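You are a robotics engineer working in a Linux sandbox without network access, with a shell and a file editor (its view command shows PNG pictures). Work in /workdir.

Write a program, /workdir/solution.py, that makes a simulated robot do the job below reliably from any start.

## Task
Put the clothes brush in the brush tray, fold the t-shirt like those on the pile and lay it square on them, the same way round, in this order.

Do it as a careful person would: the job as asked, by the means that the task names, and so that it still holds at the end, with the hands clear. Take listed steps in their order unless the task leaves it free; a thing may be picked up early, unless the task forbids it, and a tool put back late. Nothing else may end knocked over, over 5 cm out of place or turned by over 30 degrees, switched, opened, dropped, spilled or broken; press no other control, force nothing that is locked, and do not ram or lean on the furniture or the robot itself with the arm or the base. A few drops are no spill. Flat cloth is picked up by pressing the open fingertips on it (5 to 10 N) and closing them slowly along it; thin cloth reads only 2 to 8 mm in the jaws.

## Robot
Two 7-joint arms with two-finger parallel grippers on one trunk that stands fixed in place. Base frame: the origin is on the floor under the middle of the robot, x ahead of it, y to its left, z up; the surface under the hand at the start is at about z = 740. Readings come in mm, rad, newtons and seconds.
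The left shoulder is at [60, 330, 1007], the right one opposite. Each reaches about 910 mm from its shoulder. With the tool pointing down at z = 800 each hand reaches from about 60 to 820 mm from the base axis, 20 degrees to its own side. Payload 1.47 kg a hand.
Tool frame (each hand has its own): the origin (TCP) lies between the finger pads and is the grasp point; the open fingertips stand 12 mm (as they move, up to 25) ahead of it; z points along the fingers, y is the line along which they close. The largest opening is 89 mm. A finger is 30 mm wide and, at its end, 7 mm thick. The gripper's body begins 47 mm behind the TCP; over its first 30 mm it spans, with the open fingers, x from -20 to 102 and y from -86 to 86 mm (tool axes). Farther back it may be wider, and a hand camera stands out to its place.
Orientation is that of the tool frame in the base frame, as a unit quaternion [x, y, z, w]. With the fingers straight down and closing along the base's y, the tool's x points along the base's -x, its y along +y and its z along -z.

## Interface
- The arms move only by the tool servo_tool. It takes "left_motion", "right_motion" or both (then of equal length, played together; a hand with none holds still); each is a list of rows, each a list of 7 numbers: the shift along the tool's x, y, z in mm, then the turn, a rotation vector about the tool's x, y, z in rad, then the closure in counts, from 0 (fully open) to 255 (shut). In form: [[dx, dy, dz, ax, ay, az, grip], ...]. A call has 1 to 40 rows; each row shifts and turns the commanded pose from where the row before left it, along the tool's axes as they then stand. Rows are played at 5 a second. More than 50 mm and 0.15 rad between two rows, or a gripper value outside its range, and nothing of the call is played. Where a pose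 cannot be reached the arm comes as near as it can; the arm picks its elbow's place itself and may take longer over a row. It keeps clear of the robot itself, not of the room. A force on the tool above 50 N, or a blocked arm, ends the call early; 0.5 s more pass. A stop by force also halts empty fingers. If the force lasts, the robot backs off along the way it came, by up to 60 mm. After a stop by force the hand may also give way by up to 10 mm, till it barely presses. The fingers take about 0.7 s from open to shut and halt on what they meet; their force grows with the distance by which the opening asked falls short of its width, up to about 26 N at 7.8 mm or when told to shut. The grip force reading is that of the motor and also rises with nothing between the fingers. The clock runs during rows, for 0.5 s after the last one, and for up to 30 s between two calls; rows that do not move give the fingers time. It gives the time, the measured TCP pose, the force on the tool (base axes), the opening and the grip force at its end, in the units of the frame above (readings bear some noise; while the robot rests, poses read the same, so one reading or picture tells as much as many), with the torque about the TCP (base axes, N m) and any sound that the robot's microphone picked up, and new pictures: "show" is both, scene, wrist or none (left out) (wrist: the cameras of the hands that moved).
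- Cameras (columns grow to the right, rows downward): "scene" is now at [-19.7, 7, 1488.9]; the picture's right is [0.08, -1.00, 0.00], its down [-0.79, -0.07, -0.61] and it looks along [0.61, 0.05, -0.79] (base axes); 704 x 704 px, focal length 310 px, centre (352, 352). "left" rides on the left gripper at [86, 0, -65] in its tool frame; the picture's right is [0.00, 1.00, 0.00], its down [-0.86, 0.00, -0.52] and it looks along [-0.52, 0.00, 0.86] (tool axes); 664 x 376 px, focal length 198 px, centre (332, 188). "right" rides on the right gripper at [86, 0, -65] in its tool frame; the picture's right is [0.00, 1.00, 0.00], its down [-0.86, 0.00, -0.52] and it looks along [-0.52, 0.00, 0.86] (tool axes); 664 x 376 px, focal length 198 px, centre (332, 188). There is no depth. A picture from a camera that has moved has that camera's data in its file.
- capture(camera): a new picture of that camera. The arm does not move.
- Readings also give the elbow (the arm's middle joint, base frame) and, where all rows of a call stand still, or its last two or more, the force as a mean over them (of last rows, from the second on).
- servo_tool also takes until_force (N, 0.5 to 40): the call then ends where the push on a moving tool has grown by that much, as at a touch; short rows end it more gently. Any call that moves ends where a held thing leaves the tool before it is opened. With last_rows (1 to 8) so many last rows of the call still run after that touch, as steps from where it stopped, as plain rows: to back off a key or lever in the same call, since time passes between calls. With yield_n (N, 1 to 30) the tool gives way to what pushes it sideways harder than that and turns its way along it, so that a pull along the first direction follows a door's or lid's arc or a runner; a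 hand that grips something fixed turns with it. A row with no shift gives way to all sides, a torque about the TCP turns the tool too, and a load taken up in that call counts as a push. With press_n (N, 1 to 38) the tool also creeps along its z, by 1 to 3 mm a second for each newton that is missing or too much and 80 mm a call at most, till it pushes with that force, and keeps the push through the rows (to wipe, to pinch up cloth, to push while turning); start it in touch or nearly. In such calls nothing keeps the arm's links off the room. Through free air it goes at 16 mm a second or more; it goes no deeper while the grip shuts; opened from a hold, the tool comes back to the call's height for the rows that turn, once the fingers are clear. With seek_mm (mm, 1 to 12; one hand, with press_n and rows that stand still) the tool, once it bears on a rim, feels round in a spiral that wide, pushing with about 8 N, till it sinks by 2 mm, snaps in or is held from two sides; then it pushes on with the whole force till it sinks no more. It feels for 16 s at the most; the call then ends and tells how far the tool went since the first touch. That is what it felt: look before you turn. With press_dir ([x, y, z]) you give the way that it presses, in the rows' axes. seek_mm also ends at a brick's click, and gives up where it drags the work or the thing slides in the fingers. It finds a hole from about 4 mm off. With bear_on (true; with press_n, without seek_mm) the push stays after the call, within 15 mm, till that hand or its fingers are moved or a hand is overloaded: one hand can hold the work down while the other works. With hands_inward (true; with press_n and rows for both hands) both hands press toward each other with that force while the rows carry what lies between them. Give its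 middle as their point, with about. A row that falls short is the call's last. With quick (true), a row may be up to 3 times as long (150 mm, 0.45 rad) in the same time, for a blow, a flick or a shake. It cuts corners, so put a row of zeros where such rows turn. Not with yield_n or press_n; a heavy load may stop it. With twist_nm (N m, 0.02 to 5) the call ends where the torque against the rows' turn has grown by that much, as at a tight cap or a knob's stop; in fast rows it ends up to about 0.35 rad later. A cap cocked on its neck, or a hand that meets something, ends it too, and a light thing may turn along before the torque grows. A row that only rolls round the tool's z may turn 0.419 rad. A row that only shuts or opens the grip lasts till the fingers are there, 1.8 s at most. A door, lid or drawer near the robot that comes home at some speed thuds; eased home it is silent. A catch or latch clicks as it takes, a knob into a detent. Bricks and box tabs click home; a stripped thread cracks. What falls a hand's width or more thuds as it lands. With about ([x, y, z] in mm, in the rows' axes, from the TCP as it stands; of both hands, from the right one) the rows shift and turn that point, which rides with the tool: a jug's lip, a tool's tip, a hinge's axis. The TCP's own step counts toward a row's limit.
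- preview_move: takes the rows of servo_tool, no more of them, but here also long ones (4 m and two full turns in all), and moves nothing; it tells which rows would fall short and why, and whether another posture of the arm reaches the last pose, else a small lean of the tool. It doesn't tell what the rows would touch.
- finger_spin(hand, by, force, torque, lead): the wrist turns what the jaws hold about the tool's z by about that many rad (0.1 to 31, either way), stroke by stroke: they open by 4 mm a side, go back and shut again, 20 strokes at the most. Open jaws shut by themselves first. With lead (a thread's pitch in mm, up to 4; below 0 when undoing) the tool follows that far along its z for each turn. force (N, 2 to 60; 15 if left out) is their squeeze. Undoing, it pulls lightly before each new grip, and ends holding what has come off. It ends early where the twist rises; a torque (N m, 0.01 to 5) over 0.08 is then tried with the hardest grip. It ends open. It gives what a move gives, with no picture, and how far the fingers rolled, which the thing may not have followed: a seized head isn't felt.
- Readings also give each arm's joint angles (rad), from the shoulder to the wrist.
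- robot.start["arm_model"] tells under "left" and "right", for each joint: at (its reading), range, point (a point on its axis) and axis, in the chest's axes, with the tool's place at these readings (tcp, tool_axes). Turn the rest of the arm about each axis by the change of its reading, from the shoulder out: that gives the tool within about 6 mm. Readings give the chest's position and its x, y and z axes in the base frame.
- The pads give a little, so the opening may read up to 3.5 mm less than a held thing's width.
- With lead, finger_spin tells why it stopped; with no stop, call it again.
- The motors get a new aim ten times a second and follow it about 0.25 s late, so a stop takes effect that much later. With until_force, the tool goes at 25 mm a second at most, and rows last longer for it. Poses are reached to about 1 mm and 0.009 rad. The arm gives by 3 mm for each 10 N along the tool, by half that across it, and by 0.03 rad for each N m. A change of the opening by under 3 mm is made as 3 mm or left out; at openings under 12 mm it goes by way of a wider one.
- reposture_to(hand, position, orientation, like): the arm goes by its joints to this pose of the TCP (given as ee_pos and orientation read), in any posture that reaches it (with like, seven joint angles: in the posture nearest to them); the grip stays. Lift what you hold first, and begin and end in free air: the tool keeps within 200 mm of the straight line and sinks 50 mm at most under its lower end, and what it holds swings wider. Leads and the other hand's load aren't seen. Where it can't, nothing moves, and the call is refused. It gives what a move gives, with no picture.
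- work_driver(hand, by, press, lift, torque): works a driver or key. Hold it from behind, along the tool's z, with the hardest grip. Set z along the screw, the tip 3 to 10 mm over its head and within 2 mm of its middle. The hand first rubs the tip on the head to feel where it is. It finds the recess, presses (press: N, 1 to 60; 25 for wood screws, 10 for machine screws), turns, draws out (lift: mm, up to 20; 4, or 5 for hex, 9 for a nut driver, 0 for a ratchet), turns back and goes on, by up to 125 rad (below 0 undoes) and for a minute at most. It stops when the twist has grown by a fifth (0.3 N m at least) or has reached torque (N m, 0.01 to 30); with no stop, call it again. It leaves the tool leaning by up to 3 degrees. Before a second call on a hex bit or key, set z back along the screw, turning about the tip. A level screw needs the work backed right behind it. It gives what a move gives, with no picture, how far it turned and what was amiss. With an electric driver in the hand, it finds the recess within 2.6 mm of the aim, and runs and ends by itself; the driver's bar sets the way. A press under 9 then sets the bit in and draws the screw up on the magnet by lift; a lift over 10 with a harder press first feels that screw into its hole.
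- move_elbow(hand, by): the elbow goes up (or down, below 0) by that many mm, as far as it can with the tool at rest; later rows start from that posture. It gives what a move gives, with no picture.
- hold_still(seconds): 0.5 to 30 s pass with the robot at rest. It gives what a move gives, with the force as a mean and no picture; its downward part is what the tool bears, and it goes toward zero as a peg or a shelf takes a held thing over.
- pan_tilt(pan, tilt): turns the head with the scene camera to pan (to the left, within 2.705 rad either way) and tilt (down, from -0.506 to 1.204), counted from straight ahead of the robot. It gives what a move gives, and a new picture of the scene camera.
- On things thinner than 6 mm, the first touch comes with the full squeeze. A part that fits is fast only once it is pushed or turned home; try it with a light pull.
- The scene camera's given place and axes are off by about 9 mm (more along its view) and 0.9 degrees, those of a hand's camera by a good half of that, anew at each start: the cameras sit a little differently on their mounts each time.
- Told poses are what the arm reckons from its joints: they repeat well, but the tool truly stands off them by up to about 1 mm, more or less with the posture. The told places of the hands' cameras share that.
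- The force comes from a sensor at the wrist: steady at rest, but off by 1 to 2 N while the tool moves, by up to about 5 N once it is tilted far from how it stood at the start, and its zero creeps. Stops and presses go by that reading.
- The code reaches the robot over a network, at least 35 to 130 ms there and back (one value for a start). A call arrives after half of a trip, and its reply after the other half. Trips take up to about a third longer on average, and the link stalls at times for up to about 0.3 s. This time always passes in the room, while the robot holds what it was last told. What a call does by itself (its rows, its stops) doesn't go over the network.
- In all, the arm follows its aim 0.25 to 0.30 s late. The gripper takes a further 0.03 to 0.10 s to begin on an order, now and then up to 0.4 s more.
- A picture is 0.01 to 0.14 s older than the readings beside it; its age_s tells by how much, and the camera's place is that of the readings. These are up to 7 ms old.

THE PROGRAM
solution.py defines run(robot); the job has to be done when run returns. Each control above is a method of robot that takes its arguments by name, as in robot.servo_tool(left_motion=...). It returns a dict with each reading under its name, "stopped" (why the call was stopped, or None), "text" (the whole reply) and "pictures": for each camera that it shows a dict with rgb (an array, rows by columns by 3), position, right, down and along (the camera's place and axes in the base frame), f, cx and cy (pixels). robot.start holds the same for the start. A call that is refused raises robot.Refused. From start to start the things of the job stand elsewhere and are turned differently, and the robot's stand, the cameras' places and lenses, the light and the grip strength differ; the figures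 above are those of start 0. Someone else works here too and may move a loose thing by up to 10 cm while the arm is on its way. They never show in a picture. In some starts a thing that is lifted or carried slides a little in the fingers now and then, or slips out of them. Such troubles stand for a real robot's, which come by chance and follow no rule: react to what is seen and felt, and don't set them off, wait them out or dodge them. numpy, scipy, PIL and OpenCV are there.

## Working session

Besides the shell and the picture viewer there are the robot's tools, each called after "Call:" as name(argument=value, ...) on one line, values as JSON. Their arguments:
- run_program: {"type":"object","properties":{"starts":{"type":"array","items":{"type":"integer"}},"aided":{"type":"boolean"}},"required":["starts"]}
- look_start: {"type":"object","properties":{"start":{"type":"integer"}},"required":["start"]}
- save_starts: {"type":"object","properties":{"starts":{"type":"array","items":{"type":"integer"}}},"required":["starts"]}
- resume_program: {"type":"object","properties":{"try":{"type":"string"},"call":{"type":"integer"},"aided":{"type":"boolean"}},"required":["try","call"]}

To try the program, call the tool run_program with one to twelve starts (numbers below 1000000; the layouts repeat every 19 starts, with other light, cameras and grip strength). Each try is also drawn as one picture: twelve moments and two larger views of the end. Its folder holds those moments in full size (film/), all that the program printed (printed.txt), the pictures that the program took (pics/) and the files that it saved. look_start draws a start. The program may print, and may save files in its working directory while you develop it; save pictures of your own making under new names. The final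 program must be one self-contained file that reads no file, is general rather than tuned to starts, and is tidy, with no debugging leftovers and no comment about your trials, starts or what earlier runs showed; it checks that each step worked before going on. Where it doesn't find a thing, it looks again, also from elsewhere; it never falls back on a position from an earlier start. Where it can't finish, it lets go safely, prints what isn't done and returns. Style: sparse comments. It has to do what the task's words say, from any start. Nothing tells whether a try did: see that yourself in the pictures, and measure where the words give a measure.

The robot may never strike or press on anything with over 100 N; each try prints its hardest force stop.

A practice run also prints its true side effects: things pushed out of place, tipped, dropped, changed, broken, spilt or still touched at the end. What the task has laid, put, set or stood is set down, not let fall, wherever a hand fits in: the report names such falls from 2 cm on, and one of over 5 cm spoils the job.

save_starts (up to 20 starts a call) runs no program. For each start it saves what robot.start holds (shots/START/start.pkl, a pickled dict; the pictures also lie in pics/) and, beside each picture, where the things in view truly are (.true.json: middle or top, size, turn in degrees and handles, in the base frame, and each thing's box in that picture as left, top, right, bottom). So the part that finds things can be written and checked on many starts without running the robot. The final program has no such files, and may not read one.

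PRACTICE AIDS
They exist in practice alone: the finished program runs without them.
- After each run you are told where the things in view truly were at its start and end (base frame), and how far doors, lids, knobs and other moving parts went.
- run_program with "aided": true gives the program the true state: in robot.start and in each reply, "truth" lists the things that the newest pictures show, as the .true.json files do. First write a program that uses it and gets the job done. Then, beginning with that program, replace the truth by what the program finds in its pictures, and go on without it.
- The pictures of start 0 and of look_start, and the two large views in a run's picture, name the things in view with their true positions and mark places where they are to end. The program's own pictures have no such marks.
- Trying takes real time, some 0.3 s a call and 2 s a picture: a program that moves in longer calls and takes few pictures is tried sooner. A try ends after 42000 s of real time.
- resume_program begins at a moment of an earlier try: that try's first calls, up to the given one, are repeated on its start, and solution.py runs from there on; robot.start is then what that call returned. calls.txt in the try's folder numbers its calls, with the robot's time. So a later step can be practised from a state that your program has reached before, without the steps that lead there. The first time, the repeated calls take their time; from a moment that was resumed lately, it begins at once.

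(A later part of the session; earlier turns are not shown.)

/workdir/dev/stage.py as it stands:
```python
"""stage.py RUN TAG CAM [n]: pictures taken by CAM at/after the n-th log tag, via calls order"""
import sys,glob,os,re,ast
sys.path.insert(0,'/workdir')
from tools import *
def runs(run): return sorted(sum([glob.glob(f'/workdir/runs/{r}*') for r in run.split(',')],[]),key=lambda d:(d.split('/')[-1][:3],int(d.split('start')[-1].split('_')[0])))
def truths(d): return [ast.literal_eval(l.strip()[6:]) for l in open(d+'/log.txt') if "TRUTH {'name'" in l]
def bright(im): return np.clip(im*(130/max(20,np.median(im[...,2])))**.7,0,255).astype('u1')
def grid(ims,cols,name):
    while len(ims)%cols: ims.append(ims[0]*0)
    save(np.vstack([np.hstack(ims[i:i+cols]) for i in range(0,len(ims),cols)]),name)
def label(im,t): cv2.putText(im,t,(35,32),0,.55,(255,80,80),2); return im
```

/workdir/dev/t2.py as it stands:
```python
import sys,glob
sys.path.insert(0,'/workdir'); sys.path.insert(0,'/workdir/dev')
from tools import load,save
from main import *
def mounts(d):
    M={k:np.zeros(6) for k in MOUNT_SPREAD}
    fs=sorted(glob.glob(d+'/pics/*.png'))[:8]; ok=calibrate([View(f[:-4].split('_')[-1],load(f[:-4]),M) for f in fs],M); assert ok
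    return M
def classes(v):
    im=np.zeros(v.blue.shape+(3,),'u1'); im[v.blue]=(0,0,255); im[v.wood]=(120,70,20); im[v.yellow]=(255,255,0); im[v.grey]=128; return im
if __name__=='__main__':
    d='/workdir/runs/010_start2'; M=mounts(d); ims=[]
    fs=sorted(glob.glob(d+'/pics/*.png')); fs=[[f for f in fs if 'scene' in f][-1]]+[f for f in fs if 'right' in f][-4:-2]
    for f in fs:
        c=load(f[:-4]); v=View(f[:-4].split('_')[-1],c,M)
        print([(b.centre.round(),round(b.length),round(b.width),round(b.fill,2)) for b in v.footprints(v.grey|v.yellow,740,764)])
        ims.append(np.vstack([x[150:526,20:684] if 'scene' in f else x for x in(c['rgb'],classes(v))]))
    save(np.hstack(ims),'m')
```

View /workdir/view/m1.png

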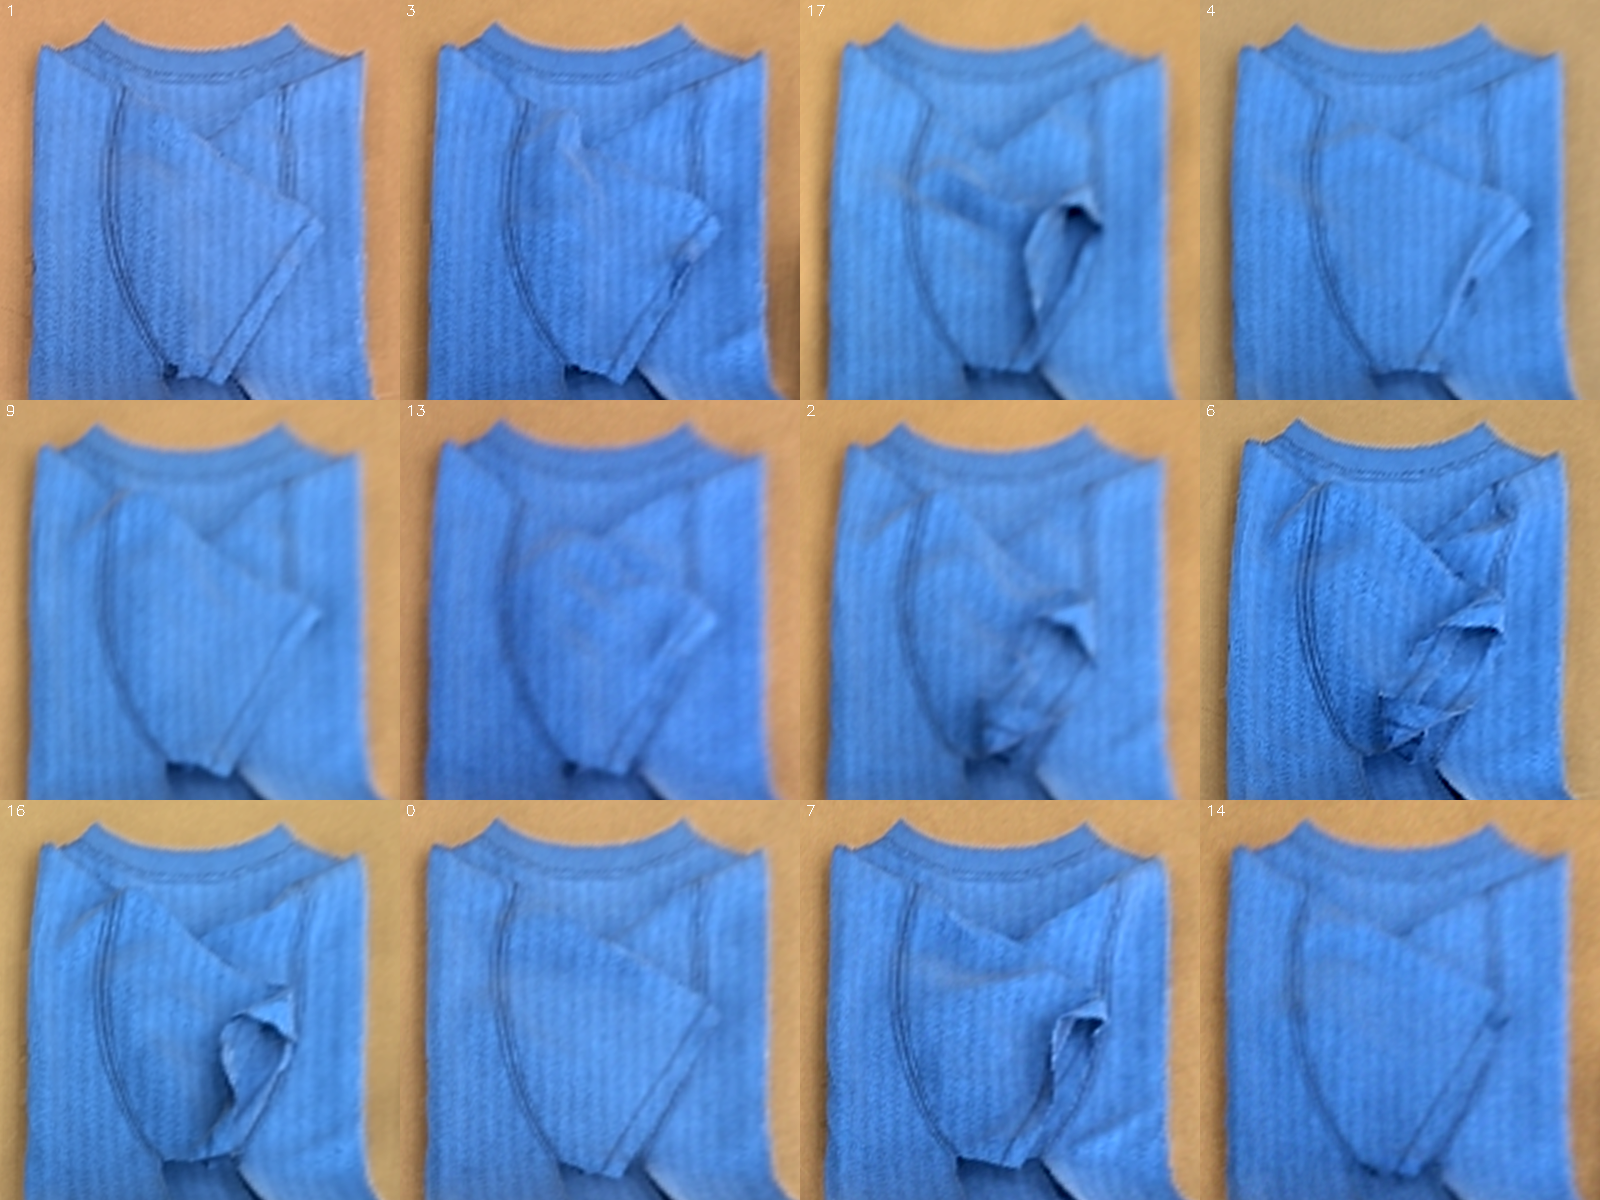

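View /workdir/view/m.png

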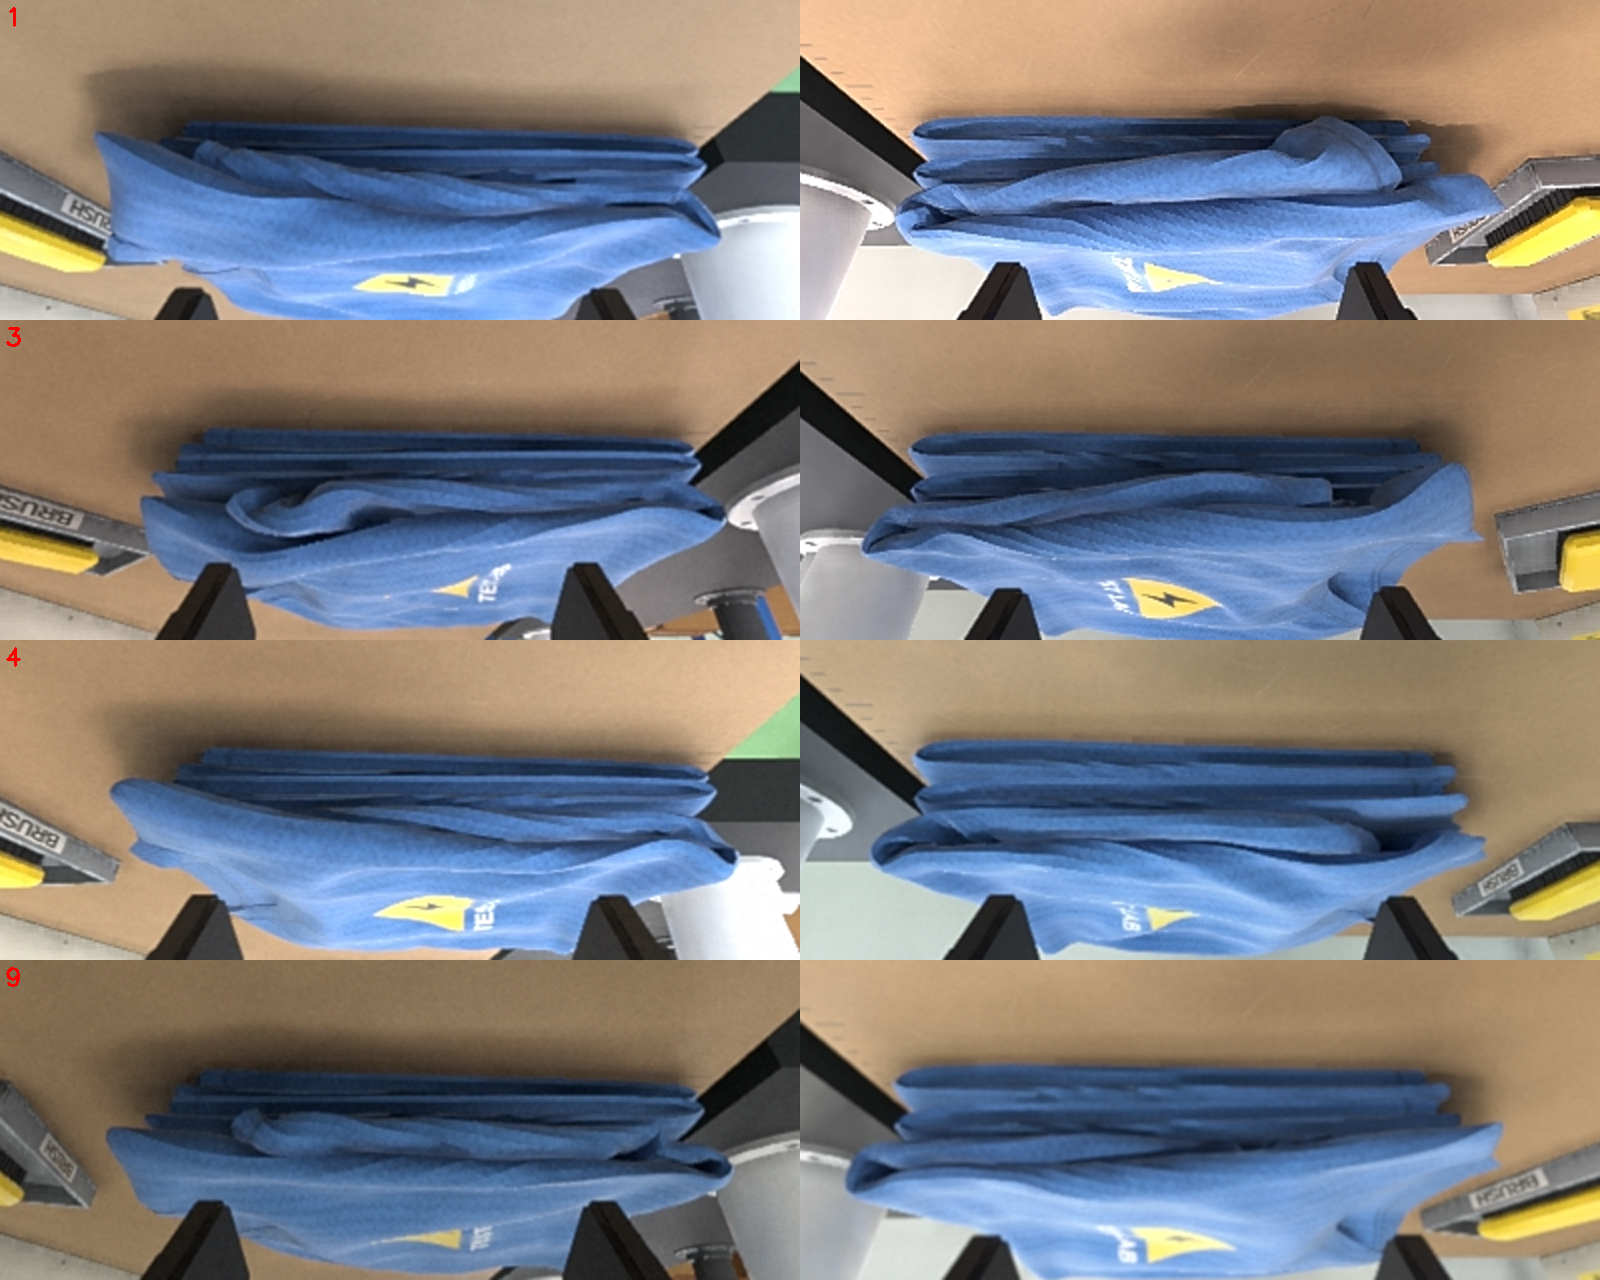

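```bash
cd /workdir/dev; cat hang.py tk.py; python hang.py 014; python tk.py 014; grep TRUTH ../runs/014_start9/log.txt | tail -2; grep -n "lay_on_pile\|take_package" -A2 ../runs/014_start9/log.txt | cut -c1-200 | grep -v TRUTH | tail -70
```

```text
import sys,re,glob,ast
import numpy as np
for d in sorted(glob.glob(f'/workdir/runs/{sys.argv[1]}_start*')):
    L=open(d+'/log.txt').read().split('\n#'); H=None; out=[]
    for b in L:
        ws={w[0]:(np.array(eval(w[1])),float(w[2])) for w in re.findall(r'(left|right) p=(\[[^\]]*\]) F=\[[^\]]*\] w=([\d.]+)',b)}
        if len(ws)==2: H=ws
        m=re.search(r"TRUTH (\{'name': 'blue t-shirt.*)",b)
        if m and 'lay_on_pile' in b.split('\n')[0]:
            T=ast.literal_eval(m.group(1)); l,r=H['left'][0][:2],H['right'][0][:2]; mid=(l+r)/2; e=(l-r)/np.linalg.norm(l-r); a=np.array([e[1],-e[0]])
            f=lambda p:'(%4.0f,%4.0f,%4.0f)'%((np.array(p[:2])-mid)@a,(np.array(p[:2])-mid)@e,p[2])
            out.append(f"   z {H['left'][0][2]:.0f} neck {f(T['neck'])} hem {f(T['own_corners'][0])} {f(T['own_corners'][1])} cuffs {f(T['own_corners'][2])} {f(T['own_corners'][3])}")
    print(d.split('start')[1]); print('\n'.join(out))
import sys,re,glob,ast
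import numpy as np
for d in sorted(glob.glob(f'/workdir/runs/{sys.argv[1]}_start*')):
    L=open(d+'/log.txt').read().split('\n#'); T=None
    for b in L:
        m=re.search(r"TRUTH (\{'name': 'blue t-shirt.*)",b)
        if m: T=ast.literal_eval(m.group(1))
        ws={w[0]:(np.array(eval(w[1])),float(w[2])) for w in re.findall(r'(left|right) p=(\[[^\]]*\]) F=\[[^\]]*\] w=([\d.]+)',b)}
        if 'pinch<take_p' in b and len(ws)==2 and ws['left'][1]<30:
            l,r=ws['left'][0][:2],ws['right'][0][:2]; mid=(l+r)/2; e=(l-r)/np.linalg.norm(l-r); a=np.array([-e[1],e[0]])
            f=lambda p:(round((np.array(p[:2])-mid)@a),round((np.array(p[:2])-mid)@e))
            print(d.split('start')[1].rjust(3),'sep %.0f'%np.linalg.norm(l-r),'neck',f(T['neck']),'corners',sorted(f(c) for c in T['corners']),'hem',[f(c) for c in T['own_corners'][:2]])
0
   z 1149 neck (  30, -18, 777) hem (  -1, 111, 828) (  -3, -94, 836) cuffs ( -20,  36, 887) (   6, -26, 872)
   z 1151 neck (  19,  10, 788) hem (  27, 112, 839) (   7, -88, 831) cuffs (  29,  -3, 869) (  33,  -7, 877)
   z 1002 neck ( 159,  -1, 758) hem ( 116, 112, 784) (  96,-113, 791) cuffs (  73, -19, 782) (  96,   9, 780)
   z 837 neck ( 324, -27, 781) hem ( 259, 110, 785) ( 207,-120, 798) cuffs ( 222, -34, 786) ( 237,   0, 794)
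1
   z 1144 neck (  28, -26, 779) hem ( -11, 123, 822) (  -5, -96, 826) cuffs (  -8,  24, 880) (   4, -17, 872)
   z 1150 neck (  29,  -5, 787) hem (  33, 123, 836) (   5,-105, 822) cuffs (  -6,  15, 875) (  14, -13, 878)
   z 1003 neck ( 161, -21, 750) hem ( 120, 123, 785) ( 108,-123, 790) cuffs (  50,  -0, 785) (  78,  -7, 780)
   z 836 neck ( 316, -41, 782) hem ( 262, 115, 784) ( 215,-143, 798) cuffs ( 202, -12, 785) ( 229, -23, 785)
13
   z 1143 neck (  29,  -5, 771) hem ( -17,  99, 827) (   4, -87, 828) cuffs ( -20,  24, 877) (  17,  -8, 866)
   z 1146 neck (  28,   9, 781) hem (  16,  75, 839) (   5, -94, 825) cuffs (  18, -12, 862) (  23,  -7, 877)
   z 1001 neck ( 168,  -9, 753) hem ( 111,  69, 782) ( 122,-112, 788) cuffs (  81, -14, 780) (  87,   0, 780)
   z 834 neck ( 319, -14, 781) hem ( 245,  69, 791) ( 245,-127, 791) cuffs ( 221, -27, 791) ( 231,  -3, 796)
14
   z 1147 neck (  27, -19, 777) hem (  -3, 121, 826) (  -2, -88, 828) cuffs (   2,  23, 882) (  16, -31, 876)
   z 1156 neck (  27,  -1, 782) hem (   7, 128, 835) (  -4, -89, 824) cuffs (  14,   3, 872) (  24,  -2, 873)
   z 1004 neck ( 163, -18, 753) hem ( 102, 125, 784) (  95,-114, 782) cuffs (  56, -10, 783) (  92,  10, 780)
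   z 834 neck ( 317, -35, 782) hem ( 260, 132, 786) ( 236,-119, 789) cuffs ( 212, -20, 788) ( 237,  -4, 788)
16
   z 1148 neck (  14, -20, 788) hem ( -21,  93, 834) ( -10, -68, 840) cuffs (  -0,  23, 890) (  21, -64, 904)
   z 1155 neck (  31,  -1, 791) hem (  17,  74, 843) (  -0, -66, 835) cuffs (  -5,  31, 890) (  29, -42, 896)
   z 1006 neck ( 168, -21, 753) hem ( 103,  79, 781) (  98, -73, 785) cuffs (  51,  22, 793) (  97, -27, 783)
   z 836 neck ( 307, -39, 781) hem ( 241,  74, 784) ( 238,-101, 791) cuffs ( 198,   9, 794) ( 219, -47, 811)
17
   z 1142 neck (   5,  -2, 784) hem ( -28,  73, 833) ( -16, -85, 827) cuffs (   2,  22, 878) (  12, -50, 891)
   z 1148 neck (  30,   9, 787) hem (  25,  64, 843) (  -3, -84, 822) cuffs (   4,  19, 873) (  22, -25, 887)
   z 1001 neck ( 163,  -6, 757) hem ( 106,  59, 786) (  93,-109, 791) cuffs (  61,   9, 783) (  79, -10, 784)
   z 834 neck ( 308, -25, 781) hem ( 246,  51, 786) ( 229,-129, 787) cuffs ( 211,  -6, 785) ( 221, -24, 794)
2
   z 1141 neck (  16,  -9, 778) hem ( -19,  72, 831) (  -7, -77, 832) cuffs (  -9,  55, 905) (   7, -53, 898)
   z 1151 neck (  21,   5, 786) hem (   3,  63, 842) (  -1, -82, 829) cuffs (  -4,  50, 904) (  21, -38, 901)
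   z 1002 neck ( 160, -10, 758) hem (  92,  57, 781) ( 102, -84, 791) cuffs (  40,  29, 792) (  88,  -7, 784)
   z 835 neck ( 312, -28, 781) hem ( 234,  53, 792) ( 231, -95, 790) cuffs ( 182,  24, 788) ( 214, -27, 804)
3
   z 1144 neck (  10,   5, 786) hem ( -30, 102, 832) ( -16, -80, 835) cuffs ( -16,  33, 884) (  -1, -17, 890)
   z 1153 neck (  22,  11, 788) hem (   8,  87, 838) ( -10, -79, 831) cuffs (  -2,   6, 870) (  22,  -0, 887)
   z 1002 neck ( 161,  -3, 760) hem (  99,  92, 786) (  99, -83, 781) cuffs (  51,  -2, 785) (  67,  11, 781)
   z 834 neck ( 306,  -6, 782) hem ( 244,  90, 783) ( 230,-104, 788) cuffs ( 205, -13, 788) ( 218,   1, 795)
4
   z 1141 neck (   9, -14, 785) hem ( -23,  60, 827) ( -13, -63, 832) cuffs (  -8,  56, 896) (  21, -59, 909)
   z 1148 neck (  28,  17, 796) hem (  10,  57, 845) ( -11, -64, 828) cuffs (   1,  45, 893) (  32, -12, 910)
   z 999 neck ( 171,  -8, 759) hem (  88,  47, 781) (  95, -75, 781) cuffs (  59,  30, 785) (  87,   2, 790)
   z 838 neck ( 303, -30, 781) hem ( 236,  36, 793) ( 223,-100, 782) cuffs ( 210,  19, 793) ( 210, -13, 810)
6
   z 1146 neck (  17, -15, 781) hem ( -17, 113, 834) (  -1, -95, 844) cuffs (  -3,  38, 895) (  16, -54, 891)
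   z 1153 neck (  22,   4, 789) hem (   8,  98, 843) (   8, -95, 837) cuffs (  -4,  26, 887) (  33, -36, 892)
   z 1002 neck ( 173, -16, 750) hem ( 101,  85, 782) (  93,-109, 781) cuffs (  62,   1, 783) ( 101,  -6, 781)
   z 836 neck ( 314, -31, 781) hem ( 243,  87, 785) ( 224,-122, 793) cuffs ( 216,  -5, 784) ( 230, -17, 808)
7
   z 1149 neck (  28, -18, 783) hem (  -6, 110, 837) (   2, -71, 832) cuffs ( -19,  43, 896) (  14, -36, 892)
   z 1153 neck (  19,  -1, 794) hem (  21,  90, 845) (  11, -77, 827) cuffs ( -12,  15, 884) (  24, -21, 900)
   z 1005 neck ( 157, -15, 759) hem ( 111,  84, 784) ( 110, -91, 790) cuffs (  56,  -3, 790) (  92, -12, 780)
   z 836 neck ( 318, -39, 781) hem ( 253,  83, 790) ( 224,-105, 792) cuffs ( 195, -17, 800) ( 216, -32, 797)
9
   z 1148 neck (  18,   1, 783) hem ( -16,  88, 838) ( -16, -87, 832) cuffs ( -16,  42, 884) (   6, -24, 900)
   z 1156 neck (  16,  13, 788) hem (  20,  62, 846) (  -9, -90, 828) cuffs ( -17,  31, 877) (  10, -15, 903)
   z 1004 neck ( 164,  -3, 754) hem ( 106,  66, 781) (  98,-105, 785) cuffs (  52, -11, 782) (  70,  -2, 781)
   z 834 neck ( 315, -15, 781) hem ( 239,  55, 781) ( 230,-118, 787) cuffs ( 202, -27, 787) ( 210, -19, 801)
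  0 sep 224 neck (307, -6) corners [(-36, 131), (-34, -141), (294, 132), (297, -137)] hem [(275, 50), (269, -54)]
  1 sep 220 neck (305, -2) corners [(-36, 134), (-34, -138), (298, 123), (300, -129)] hem [(279, 34), (277, -46)]
 13 sep 218 neck (308, -10) corners [(-36, -137), (-34, 134), (298, 127), (301, -135)] hem [(273, 45), (273, -47)]
 14 sep 225 neck (305, 1) corners [(-37, 134), (-36, -137), (291, 137), (297, -137)] hem [(272, 46), (274, -37)]
 16 sep 221 neck (304, -8) corners [(-39, 130), (-35, -137), (292, 130), (297, -131)] hem [(271, 47), (266, -37)]
 17 sep 224 neck (302, -7) corners [(-37, 131), (-33, -138), (294, -130), (294, 131)] hem [(268, 41), (267, -55)]
  2 sep 194 neck (302, -5) corners [(-38, 128), (-36, -134), (292, 132), (296, -125)] hem [(270, 41), (264, -66)]
  3 sep 198 neck (306, -13) corners [(-32, -138), (-32, 133), (297, -135), (297, 126)] hem [(275, 49), (266, -58)]
  4 sep 197 neck (301, -5) corners [(-36, 135), (-34, -136), (290, 132), (295, -131)] hem [(280, 40), (277, -33)]
  6 sep 199 neck (304, -7) corners [(-37, -134), (-37, 130), (293, 131), (296, -128)] hem [(272, 45), (255, -76)]
  7 sep 199 neck (306, -6) corners [(-36, 133), (-32, -138), (293, 131), (295, -139)] hem [(272, 45), (274, -31)]
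  9 sep 199 neck (306, -3) corners [(-36, -137), (-34, 134), (294, 133), (301, -129)] hem [(273, 45), (270, -39)]
    TRUTH {'name': 'folded blue t-shirt', 'centre': [391.0, -322.0, 769.0], 'size': [286.0, 372.0, 20.0], 'yaw': -89.0, 'tilt': 0, 'foot_top_z': [760.0, 779.0]}
    TRUTH {'name': 'folded blue t-shirt', 'centre': [397.0, -318.0, 749.0], 'size': [286.0, 372.0, 20.0], 'yaw': -91.0, 'tilt': 0, 'foot_top_z': [736.0, 762.0]}
315:#125 [3860s clk 261.4] servo_tool  look<measure_package<take_package 
316-    right p=[440.6, 84.6, 1066.1] F=[-0.2, 0.0, 0.1] w=88.4 q=[0.24, 0.38, 0.9, 1.42, -0.56, 1.5, 1.69] el=[187.0, -257.0, 1266.0]
317-#126 [3861s clk None] capture right view<look<measure_package
318:#127 [3873s clk 266.7] servo_tool  take_package<stack_shirt<_run_code 
319-    left p=[678.0, 140.0, 900.3] F=[0.0, 0.2, -0.1] w=88.7 q=[0.22, 0.68, 0.12, 1.27, -0.08, 1.19, -1.59] el=[278.0, 275.0, 1202.0] 
320-    right p=[517.0, -134.8, 899.7] F=[-0.6, 0.3, 0.1] w=88.4 q=[-0.16, 0.19, 0.59, 2.05, -0.13, 0.93, 2.42] el=[162.0, -317.0, 1286.0]
321:#128 [3876s clk 268.1] servo_tool  pinch<take_package<stack_shirt 
322-    left p=[631.6, 87.3, 813.3] F=[0.1, 0.1, 0.0] w=61.5 q=[0.28, 0.68, 0.16, 1.54, -0.13, 0.93, -1.62] el=[274.0, 261.0, 1202.0]
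323:#129 [3880s clk 269.5] servo_tool  pinch<take_package<stack_shirt 
324-    right p=[528.6, -86.4, 813.3] F=[-0.3, -0.2, 0.2] w=62.1 q=[-0.02, 0.46, 0.53, 1.98, -0.32, 0.8, 2.81] el=[231.0, -306.0, 1250.0]
325:#130 [3881s clk None] capture left view<pinch<take_package
326:#131 [3882s clk None] capture right view<pinch<take_package
327:#132 [3932s clk 271.1] servo_tool  pinch<take_package<stack_shirt 
328-    left p=[632.0, 86.4, 769.5] F=[-0.4, 0.3, 3.5] w=62.1 q=[0.27, 0.76, 0.16, 1.55, -0.14, 0.85, -1.63] el=[287.0, 257.0, 1185.0] 
329-    right p=[529.2, -85.8, 769.6] F=[-0.8, -0.9, 3.3] w=62.1 q=[0.02, 0.54, 0.48, 1.99, -0.38, 0.69, 2.84] el=[251.0, -301.0, 1234.0]
330:#133 [4221s clk 273.5] servo_tool  pinch<take_package<stack_shirt 
331-    left p=[609.8, 98.9, 773.5] F=[0.7, -0.9, 7.9] w=7.7 q=[0.25, 0.67, 0.17, 1.7, -0.14, 0.78, -1.63] el=[273.0, 266.0, 1205.0] 
332-    right p=[506.9, -71.1, 773.7] F=[1.8, 0.0, 6.6] w=7.1 q=[0.05, 0.5, 0.49, 2.06, -0.36, 0.66, 2.89] el=[239.0, -296.0, 1242.0]
333:#134 [4482s clk 277.1] servo_tool  lay_on_pile<stack_shirt<_run_code 
334-    left p=[455.9, 190.2, 1148.4] F=[-0.2, -0.4, -1.1] w=7.7 q=[0.13, -0.16, 0.18, 1.68, 0.02, 1.62, -1.79] el=[64.0, 320.0, 1304.0] 
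335-    right p=[352.8, 18.1, 1148.8] F=[0.0, 0.2, -1.3] w=6.8 q=[0.14, -0.05, 0.7, 1.56, 0.03, 1.62, 2.94] el=[80.0, -293.0, 1302.0]
336:#135 [4490s clk None] capture scene view<lay_on_pile<stack_shirt
338:#136 [5028s clk 283.2] servo_tool  lay_on_pile<stack_shirt<_run_code 
339-    left p=[551.7, -214.4, 1156.1] F=[1.1, 0.1, -1.2] w=7.1 q=[0.7, 0.54, 0.35, 1.04, -0.53, 1.04, -0.55] el=[197.0, 193.0, 1233.0] 
340-    right p=[558.4, -419.8, 1146.4] F=[-0.3, 0.7, -0.5] w=6.8 q=[-0.17, -0.12, -0.04, 1.74, 0.06, 1.23, 1.33] el=[78.0, -335.0, 1304.0]
341:#137 [5033s clk None] capture scene view<lay_on_pile<stack_shirt
--
345:#138 [5041s clk None] capture left view<lay_on_pile<stack_shirt
346:#139 [5047s clk None] capture right view<lay_on_pile<stack_shirt
347:#140 [5212s clk 286.1] servo_tool  lay_on_pile<stack_shirt<_run_code 
348-    left p=[419.1, -221.7, 1004.1] F=[0.4, 0.0, -0.3] w=7.1 q=[0.72, 0.45, 0.41, 1.46, -0.39, 1.01, -0.33] el=[175.0, 202.0, 1250.0] 
349-    right p=[431.1, -425.3, 997.5] F=[-0.4, 0.5, -0.1] w=6.8 q=[-0.2, -0.33, -0.05, 2.29, -0.02, 1.16, 1.31] el=[16.0, -324.0, 1301.0]
350:#141 [5215s clk None] capture scene view<lay_on_pile<stack_shirt
--
354:#142 [5334s clk 288.5] servo_tool  lay_on_pile<stack_shirt<_run_code 
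355-    left p=[240.2, -226.5, 834.0] F=[1.0, -0.5, 0.7] w=7.1 q=[0.77, 0.64, 0.53, 1.64, -0.17, 0.99, -0.23] el=[192.0, 164.0, 1216.0] 
356-    right p=[260.3, -427.0, 833.9] F=[0.0, 0.1, 0.1] w=6.8 q=[-0.28, -0.36, -0.06, 2.79, -0.17, 1.04, 1.32] el=[7.0, -318.0, 1300.0]
357:#143 [5338s clk None] capture scene view<lay_on_pile<stack_shirt
--
361:#144 [5411s clk 291.9] servo_tool  release<lay_on_pile<stack_shirt 
362-    left p=[206.5, -227.8, 851.6] F=[-0.1, -0.1, 0.0] w=29.9 q=[0.8, 0.58, 0.56, 1.69, -0.15, 1.0, -0.18] el=[178.0, 169.0, 1228.0] 
363-    right p=[227.4, -428.6, 852.0] F=[-0.3, 0.0, -0.1] w=30.4 q=[-0.31, -0.54, -0.08, 2.86, -0.19, 1.15, 1.28] el=[-42.0, -302.0, 1285.0]
364:#145 [5413s clk 292.9] servo_tool  release<lay_on_pile<stack_shirt 
365-    left p=[206.5, -227.8, 911.5] F=[-0.2, 0.0, -0.1] w=29.9 q=[0.78, 0.51, 0.58, 1.61, -0.11, 1.14, -0.19] el=[167.0, 182.0, 1242.0] 
366-    right p=[227.2, -428.1, 911.9] F=[-0.1, 0.1, 0.0] w=30.4 q=[-0.31, -0.67, -0.06, 2.75, -0.16, 1.38, 1.25] el=[-74.0, -291.0, 1270.0]
367:#146 [5417s clk 295.3] servo_tool  lay_on_pile<stack_shirt<_run_code 
368-    left p=[325.9, -78.8, 1011.3] F=[0.0, -0.2, 0.1] w=29.9 q=[0.43, 0.13, 0.53, 1.76, 0.08, 1.36, -0.61] el=[125.0, 271.0, 1292.0] 
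369-    right p=[346.8, -429.0, 1011.2] F=[-0.5, 0.1, 0.3] w=30.4 q=[-0.26, -0.3, 0.01, 2.19, -0.09, 1.59, 1.3] el=[24.0, -320.0, 1302.0]
370:#147 [5423s clk 298.6] servo_tool  lay_on_pile<stack_shirt<_run_code 
371-    left p=[398.5, 330.9, 999.6] F=[0.1, 0.0, -0.2] w=29.9 q=[-0.12, -0.47, 0.09, 2.39, 0.05, 1.22, -0.04] el=[-25.0, 315.0, 1292.0] 
372-    right p=[419.4, -399.9, 999.6] F=[-0.1, 0.3, 0.2] w=30.4 q=[-0.16, -0.37, -0.04, 2.31, -0.01, 1.2, 0.86] el=[4.0, -323.0, 1299.0]
```

```bash
cd /workdir/dev; ls -lt --time-style=full-iso *.py | head -50; ls ../runs | sed 's/_start.*//' | sort | uniq -c; head -c 2500 e7.py; echo ......; head -c 2500 g2.py
```

```text
-rw-r--r-- 1 agent agent   581 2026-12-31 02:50:52.875565224 +0000 hangv.py
-rw-r--r-- 1 agent agent   946 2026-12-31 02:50:52.423565208 +0000 hang.py
-rw-r--r-- 1 agent agent  1399 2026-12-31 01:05:39.871334489 +0000 f3.py
-rw-r--r-- 1 agent agent 42989 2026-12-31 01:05:39.865638077 +0000 main.py
-rw-r--r-- 1 agent agent 42816 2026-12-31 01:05:39.851340908 +0000 main013.py
-rw-r--r-- 1 agent agent  1035 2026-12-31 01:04:05.555387559 +0000 takev.py
-rw-r--r-- 1 agent agent   592 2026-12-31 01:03:11.262858515 +0000 cuffv.py
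-rw-r--r-- 1 agent agent   558 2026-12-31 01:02:40.411327930 +0000 tz.py
-rw-r--r-- 1 agent agent  1382 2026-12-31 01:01:17.960774698 +0000 inter.py
-rw-r--r-- 1 agent agent   374 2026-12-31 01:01:05.715328518 +0000 sidev.py
-rw-r--r-- 1 agent agent   957 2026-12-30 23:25:38.551115145 +0000 f2.py
-rw-r--r-- 1 agent agent 41724 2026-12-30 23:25:01.039207089 +0000 main012.py
-rw-r--r-- 1 agent agent  1014 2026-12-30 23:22:52.059109060 +0000 g2.py
-rw-r--r-- 1 agent agent   563 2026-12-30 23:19:58.375102712 +0000 tw.py
-rw-r--r-- 1 agent agent   877 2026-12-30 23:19:46.819993128 +0000 tk.py
-rw-r--r-- 1 agent agent  1295 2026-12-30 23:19:17.392461482 +0000 hem.py
-rw-r--r-- 1 agent agent   528 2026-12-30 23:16:53.176240678 +0000 pw.py
-rw-r--r-- 1 agent agent  1316 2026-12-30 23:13:03.780566161 +0000 final.py
-rw-r--r-- 1 agent agent  1700 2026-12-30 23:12:06.911165101 +0000 g1.py
-rw-r--r-- 1 agent agent   774 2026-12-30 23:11:07.572566398 +0000 scenes.py
-rw-r--r-- 1 agent agent   350 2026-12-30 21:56:29.838919654 +0000 f1.py
-rw-r--r-- 1 agent agent   782 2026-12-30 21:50:15.582646229 +0000 t8.py
-rw-r--r-- 1 agent agent   327 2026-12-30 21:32:37.659440186 +0000 t7.py
-rw-r--r-- 1 agent agent  1026 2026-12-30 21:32:02.952541275 +0000 t2.py
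-rw-r--r-- 1 agent agent  1243 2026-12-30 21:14:17.251448336 +0000 d1.py
-rw-r--r-- 1 agent agent   217 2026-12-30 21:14:17.248624906 +0000 mk.py
-rw-r--r-- 1 agent agent  1826 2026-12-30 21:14:17.242827090 +0000 proxy.py
-rw-r--r-- 1 agent agent  2097 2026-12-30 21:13:44.966825910 +0000 t6.py
-rw-r--r-- 1 agent agent  1397 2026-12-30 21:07:20.734811867 +0000 t5.py
-rw-r--r-- 1 agent agent  1684 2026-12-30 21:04:26.095996731 +0000 t4.py
-rw-r--r-- 1 agent agent  1395 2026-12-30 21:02:17.599501880 +0000 t3.py
-rw-r--r-- 1 agent agent  8449 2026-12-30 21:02:17.594082441 +0000 v.py
-rw-r--r-- 1 agent agent   711 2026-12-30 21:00:48.150797518 +0000 tfind.py
-rw-r--r-- 1 agent agent  1447 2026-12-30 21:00:00.326795770 +0000 tcal.py
-rw-r--r-- 1 agent agent  1033 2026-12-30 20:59:32.170794741 +0000 colours.py
-rw-r--r-- 1 agent agent   777 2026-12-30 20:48:55.608091943 +0000 stage.py
-rw-r--r-- 1 agent agent  1245 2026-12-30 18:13:32.795167756 +0000 e7.py
-rw-r--r-- 1 agent agent  9345 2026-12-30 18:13:32.780958476 +0000 lib2.py
-rw-r--r-- 1 agent agent   846 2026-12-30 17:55:22.310390878 +0000 e6.py
-rw-r--r-- 1 agent agent  6708 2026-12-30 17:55:22.309496434 +0000 lib1.py
-rw-r--r-- 1 agent agent  1051 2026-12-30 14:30:36.277941833 +0000 e5.py
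-rw-r--r-- 1 agent agent 12367 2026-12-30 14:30:36.273941833 +0000 lib.py
-rw-r--r-- 1 agent agent   885 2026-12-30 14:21:47.483482267 +0000 e4.py
-rw-r--r-- 1 agent agent   977 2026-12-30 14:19:31.885025559 +0000 tops.py
-rw-r--r-- 1 agent agent   645 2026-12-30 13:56:46.989867664 +0000 e3.py
-rw-r--r-- 1 agent agent  1010 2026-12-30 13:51:22.536577282 +0000 e2.py
-rw-r--r-- 1 agent agent  1027 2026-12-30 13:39:41.217815004 +0000 sheet.py
-rw-r--r-- 1 agent agent   920 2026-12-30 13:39:41.209830173 +0000 e1.py
-rw-r--r-- 1 agent agent  1527 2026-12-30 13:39:39.776782940 +0000 kin.py
      1 002
      1 003
      2 004
     12 005
      5 006
     12 007
     12 008
     12 009
     12 010
     12 012
     12 013
     12 014
P={'a':dict(fd=30,fw=55),'b':dict(fd=45,fw=70),'c':dict(fd=60,fw=85,fsweep=50),'d':dict(fd=57,fw=45,fix=0),'e':dict(fd=77,fw=65,fix=0,fsweep=45),'f':dict(fd=45,fw=55,fix=-1)}
VAR={0:dict(P['a'],hem='drag',sweep=35),4:dict(P['b'],hem='drag',sweep=55),3:dict(P['c'],hem='drag',spread=4,fz=8),
     7:dict(P['d'],hem='drag',spread=4,sweep=55,fz=8),2:dict(P['e'],hem='drag',H=290,fz=-4),1:dict(P['f'],hem='drag',H=290,spread=4,sweep=55,fz=-4),
     14:dict(P['a'],hem='flat',sweep=35),18:dict(P['b'],hem='flat',sweep=55,spread=4),5:dict(P['c'],hem='flat',round=.2,hs=.8,fz=8),
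     6:dict(P['d'],hem='flat',round=.2,hs=.8,spread=4,sweep=55,fz=8),9:dict(P['e'],hem='flat',round=.7,hs=.95,fz=-4),12:dict(P['f'],hem='flat',round=.7,hs=.75,sweep=55,fz=-4)}
def run(robot):
    S=STARTS[round(robot.start['pictures']['scene']['f'],1)]; V=dict(VAR[S],theta=150); print(S,V,time.time())
    b=Bot(robot); o=survey(b); yc=truth(o,'blue t-shirt')['centre'][1]
    pile=max((t for t in robot.start['truth'] if t['name'].startswith('folded')),key=lambda t:t['centre'][2])
    yce=max(20,yc-170)
    side_fold2(b,-1,yc,yce,V)
    y2=shirt(b)['own_corners'][1][1]-249
    side_fold2(b,1,y2,y2,V)
    t=hem_fold2(b,V)
    t=turn2(b,t,V)
    transfer2(b,t,pile,V)
......
import sys,glob,json
sys.path.insert(0,'/workdir'); sys.path.insert(0,'/workdir/dev')
from t2 import *
d='/workdir/runs/012_start1'; M=mounts(d)
v=View('scene',load(d+'/pics/069_scene'),M)
pts=GRID[parts(v.shows(v.blue,CLOTH),50000)[0]]
m=OpenSide(pts,-1); print(m.corner,m.cuff,bearing(m.cuff_out),m.length)
a=unit(bearing(m.cuff_out)-90)
print('along',a)
for s in range(19):
    th={t['name']:t for t in json.load(open(f'/workdir/shots/{s}/pics/000_scene.true.json'))['things'][::-1]}
    yc=th['blue t-shirt']['centre'][1]; tr=th['brush tray']
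    def rect(c,yaw,L,W): 
        a,b=unit(yaw),unit(yaw+90); return np.array([c+a*L/2*i+b*W/2*j for i,j in((1,1),(1,-1),(-1,-1),(-1,1))])
    T=rect(np.array(tr['top'][:2])-[0,yc],tr['yaw'],200,120)
    out=[]
    for sl in (32,40,50,65,80):
        c=m.cuff-[0,120]+a*(sl-32)
        F=rect(c+m.cuff_out*(6+10+4),bearing(m.cuff_out),8,30)
        out.append(min(-cv2.pointPolygonTest(T.astype('f4'),tuple(map(float,p)),True) for p in F))
    print(s,np.round(out))
```

```bash
cd /workdir/dev; grep -n -i "collar\|shoulder" e?.py g?.py lib*.py stage.py | cut -c1-220 | head -40; cat kin.py
```

```text
import numpy as np, pickle
from scipy.spatial.transform import Rotation as Rot
D=pickle.load(open('/workdir/shots/0/start.pkl','rb'))
class Arm:
    def __init__(s,hand):
        m=D['arm_model'][hand]; s.q0=np.array(m['at']); s.rng=np.array(m['range'])
        s.pt=np.array(m['point'])+[0,0,1007]; s.ax=np.array(m['axis']); s.ax/=np.linalg.norm(s.ax,axis=1)[:,None]
        s.tcp=np.array(m['tcp'])+[0,0,1007]; s.R0=np.array(m['tool_axes']).T
    def fk(s,q):
        R=np.eye(3); t=np.zeros(3); P=[];A=[]
        for i in range(7):
            p=R@s.pt[i]+t; a=R@s.ax[i]; P.append(p);A.append(a)
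            Q=Rot.from_rotvec(a*(q[i]-s.q0[i])).as_matrix()
            R=Q@R; t=Q@(t-p)+p
        return R@s.tcp+t,R@s.R0,np.array(P),np.array(A)
    def ik(s,p,R,q=None,it=100):
        q=s.q0.copy() if q is None else q.copy()
        for _ in range(it):
            pp,RR,P,A=s.fk(q)
            e=np.r_[(p-pp)/300,Rot.from_matrix(R@RR.T).as_rotvec()]
            if np.abs(e).max()<1e-3: break
            J=np.r_[np.cross(A,pp-P).T/300,A.T]
            dq=J.T@np.linalg.solve(J@J.T+2e-3*np.eye(6),e)
            q=np.clip(q+dq*min(1,.3/np.abs(dq).max()),s.rng[:,0]+.03,s.rng[:,1]-.03)
        return q,np.linalg.norm(e[:3])*300+np.linalg.norm(e[3:])*300
ARM={h:Arm(h) for h in('left','right')}
DOWN=np.diag([1.,-1,-1])
def pose(yaw=0,lean=0,toward=0):
    t=np.radians(toward)
    return Rot.from_rotvec(np.radians(lean)*np.array([np.sin(t),-np.cos(t),0])).as_matrix()@Rot.from_euler('z',yaw,degrees=True).as_matrix()@DOWN
```

Call:
save_starts(starts=[100,101,102,103,104,105,106,107,108,109,110,111])

```text
shots/100: start.pkl, pics/000_scene.true.json, pics/000_right.true.json, pics/000_left.true.json
shots/101: start.pkl, pics/000_scene.true.json, pics/000_right.true.json, pics/000_left.true.json
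shots/102: start.pkl, pics/000_scene.true.json, pics/000_right.true.json, pics/000_left.true.json
shots/103: start.pkl, pics/000_scene.true.json, pics/000_right.true.json, pics/000_left.true.json
shots/104: start.pkl, pics/000_scene.true.json, pics/000_right.true.json, pics/000_left.true.json
shots/105: start.pkl, pics/000_scene.true.json, pics/000_right.true.json, pics/000_left.true.json
shots/106: start.pkl, pics/000_scene.true.json, pics/000_right.true.json, pics/000_left.true.json
shots/107: start.pkl, pics/000_scene.true.json, pics/000_right.true.json, pics/000_left.true.json
shots/108: start.pkl, pics/000_scene.true.json, pics/000_right.true.json, pics/000_left.true.json
shots/109: start.pkl, pics/000_scene.true.json, pics/000_right.true.json, pics/000_left.true.json
shots/110: start.pkl, pics/000_scene.true.json, pics/000_right.true.json, pics/000_left.true.json
shots/111: start.pkl, pics/000_scene.true.json, pics/000_right.true.json, pics/000_left.true.json
```

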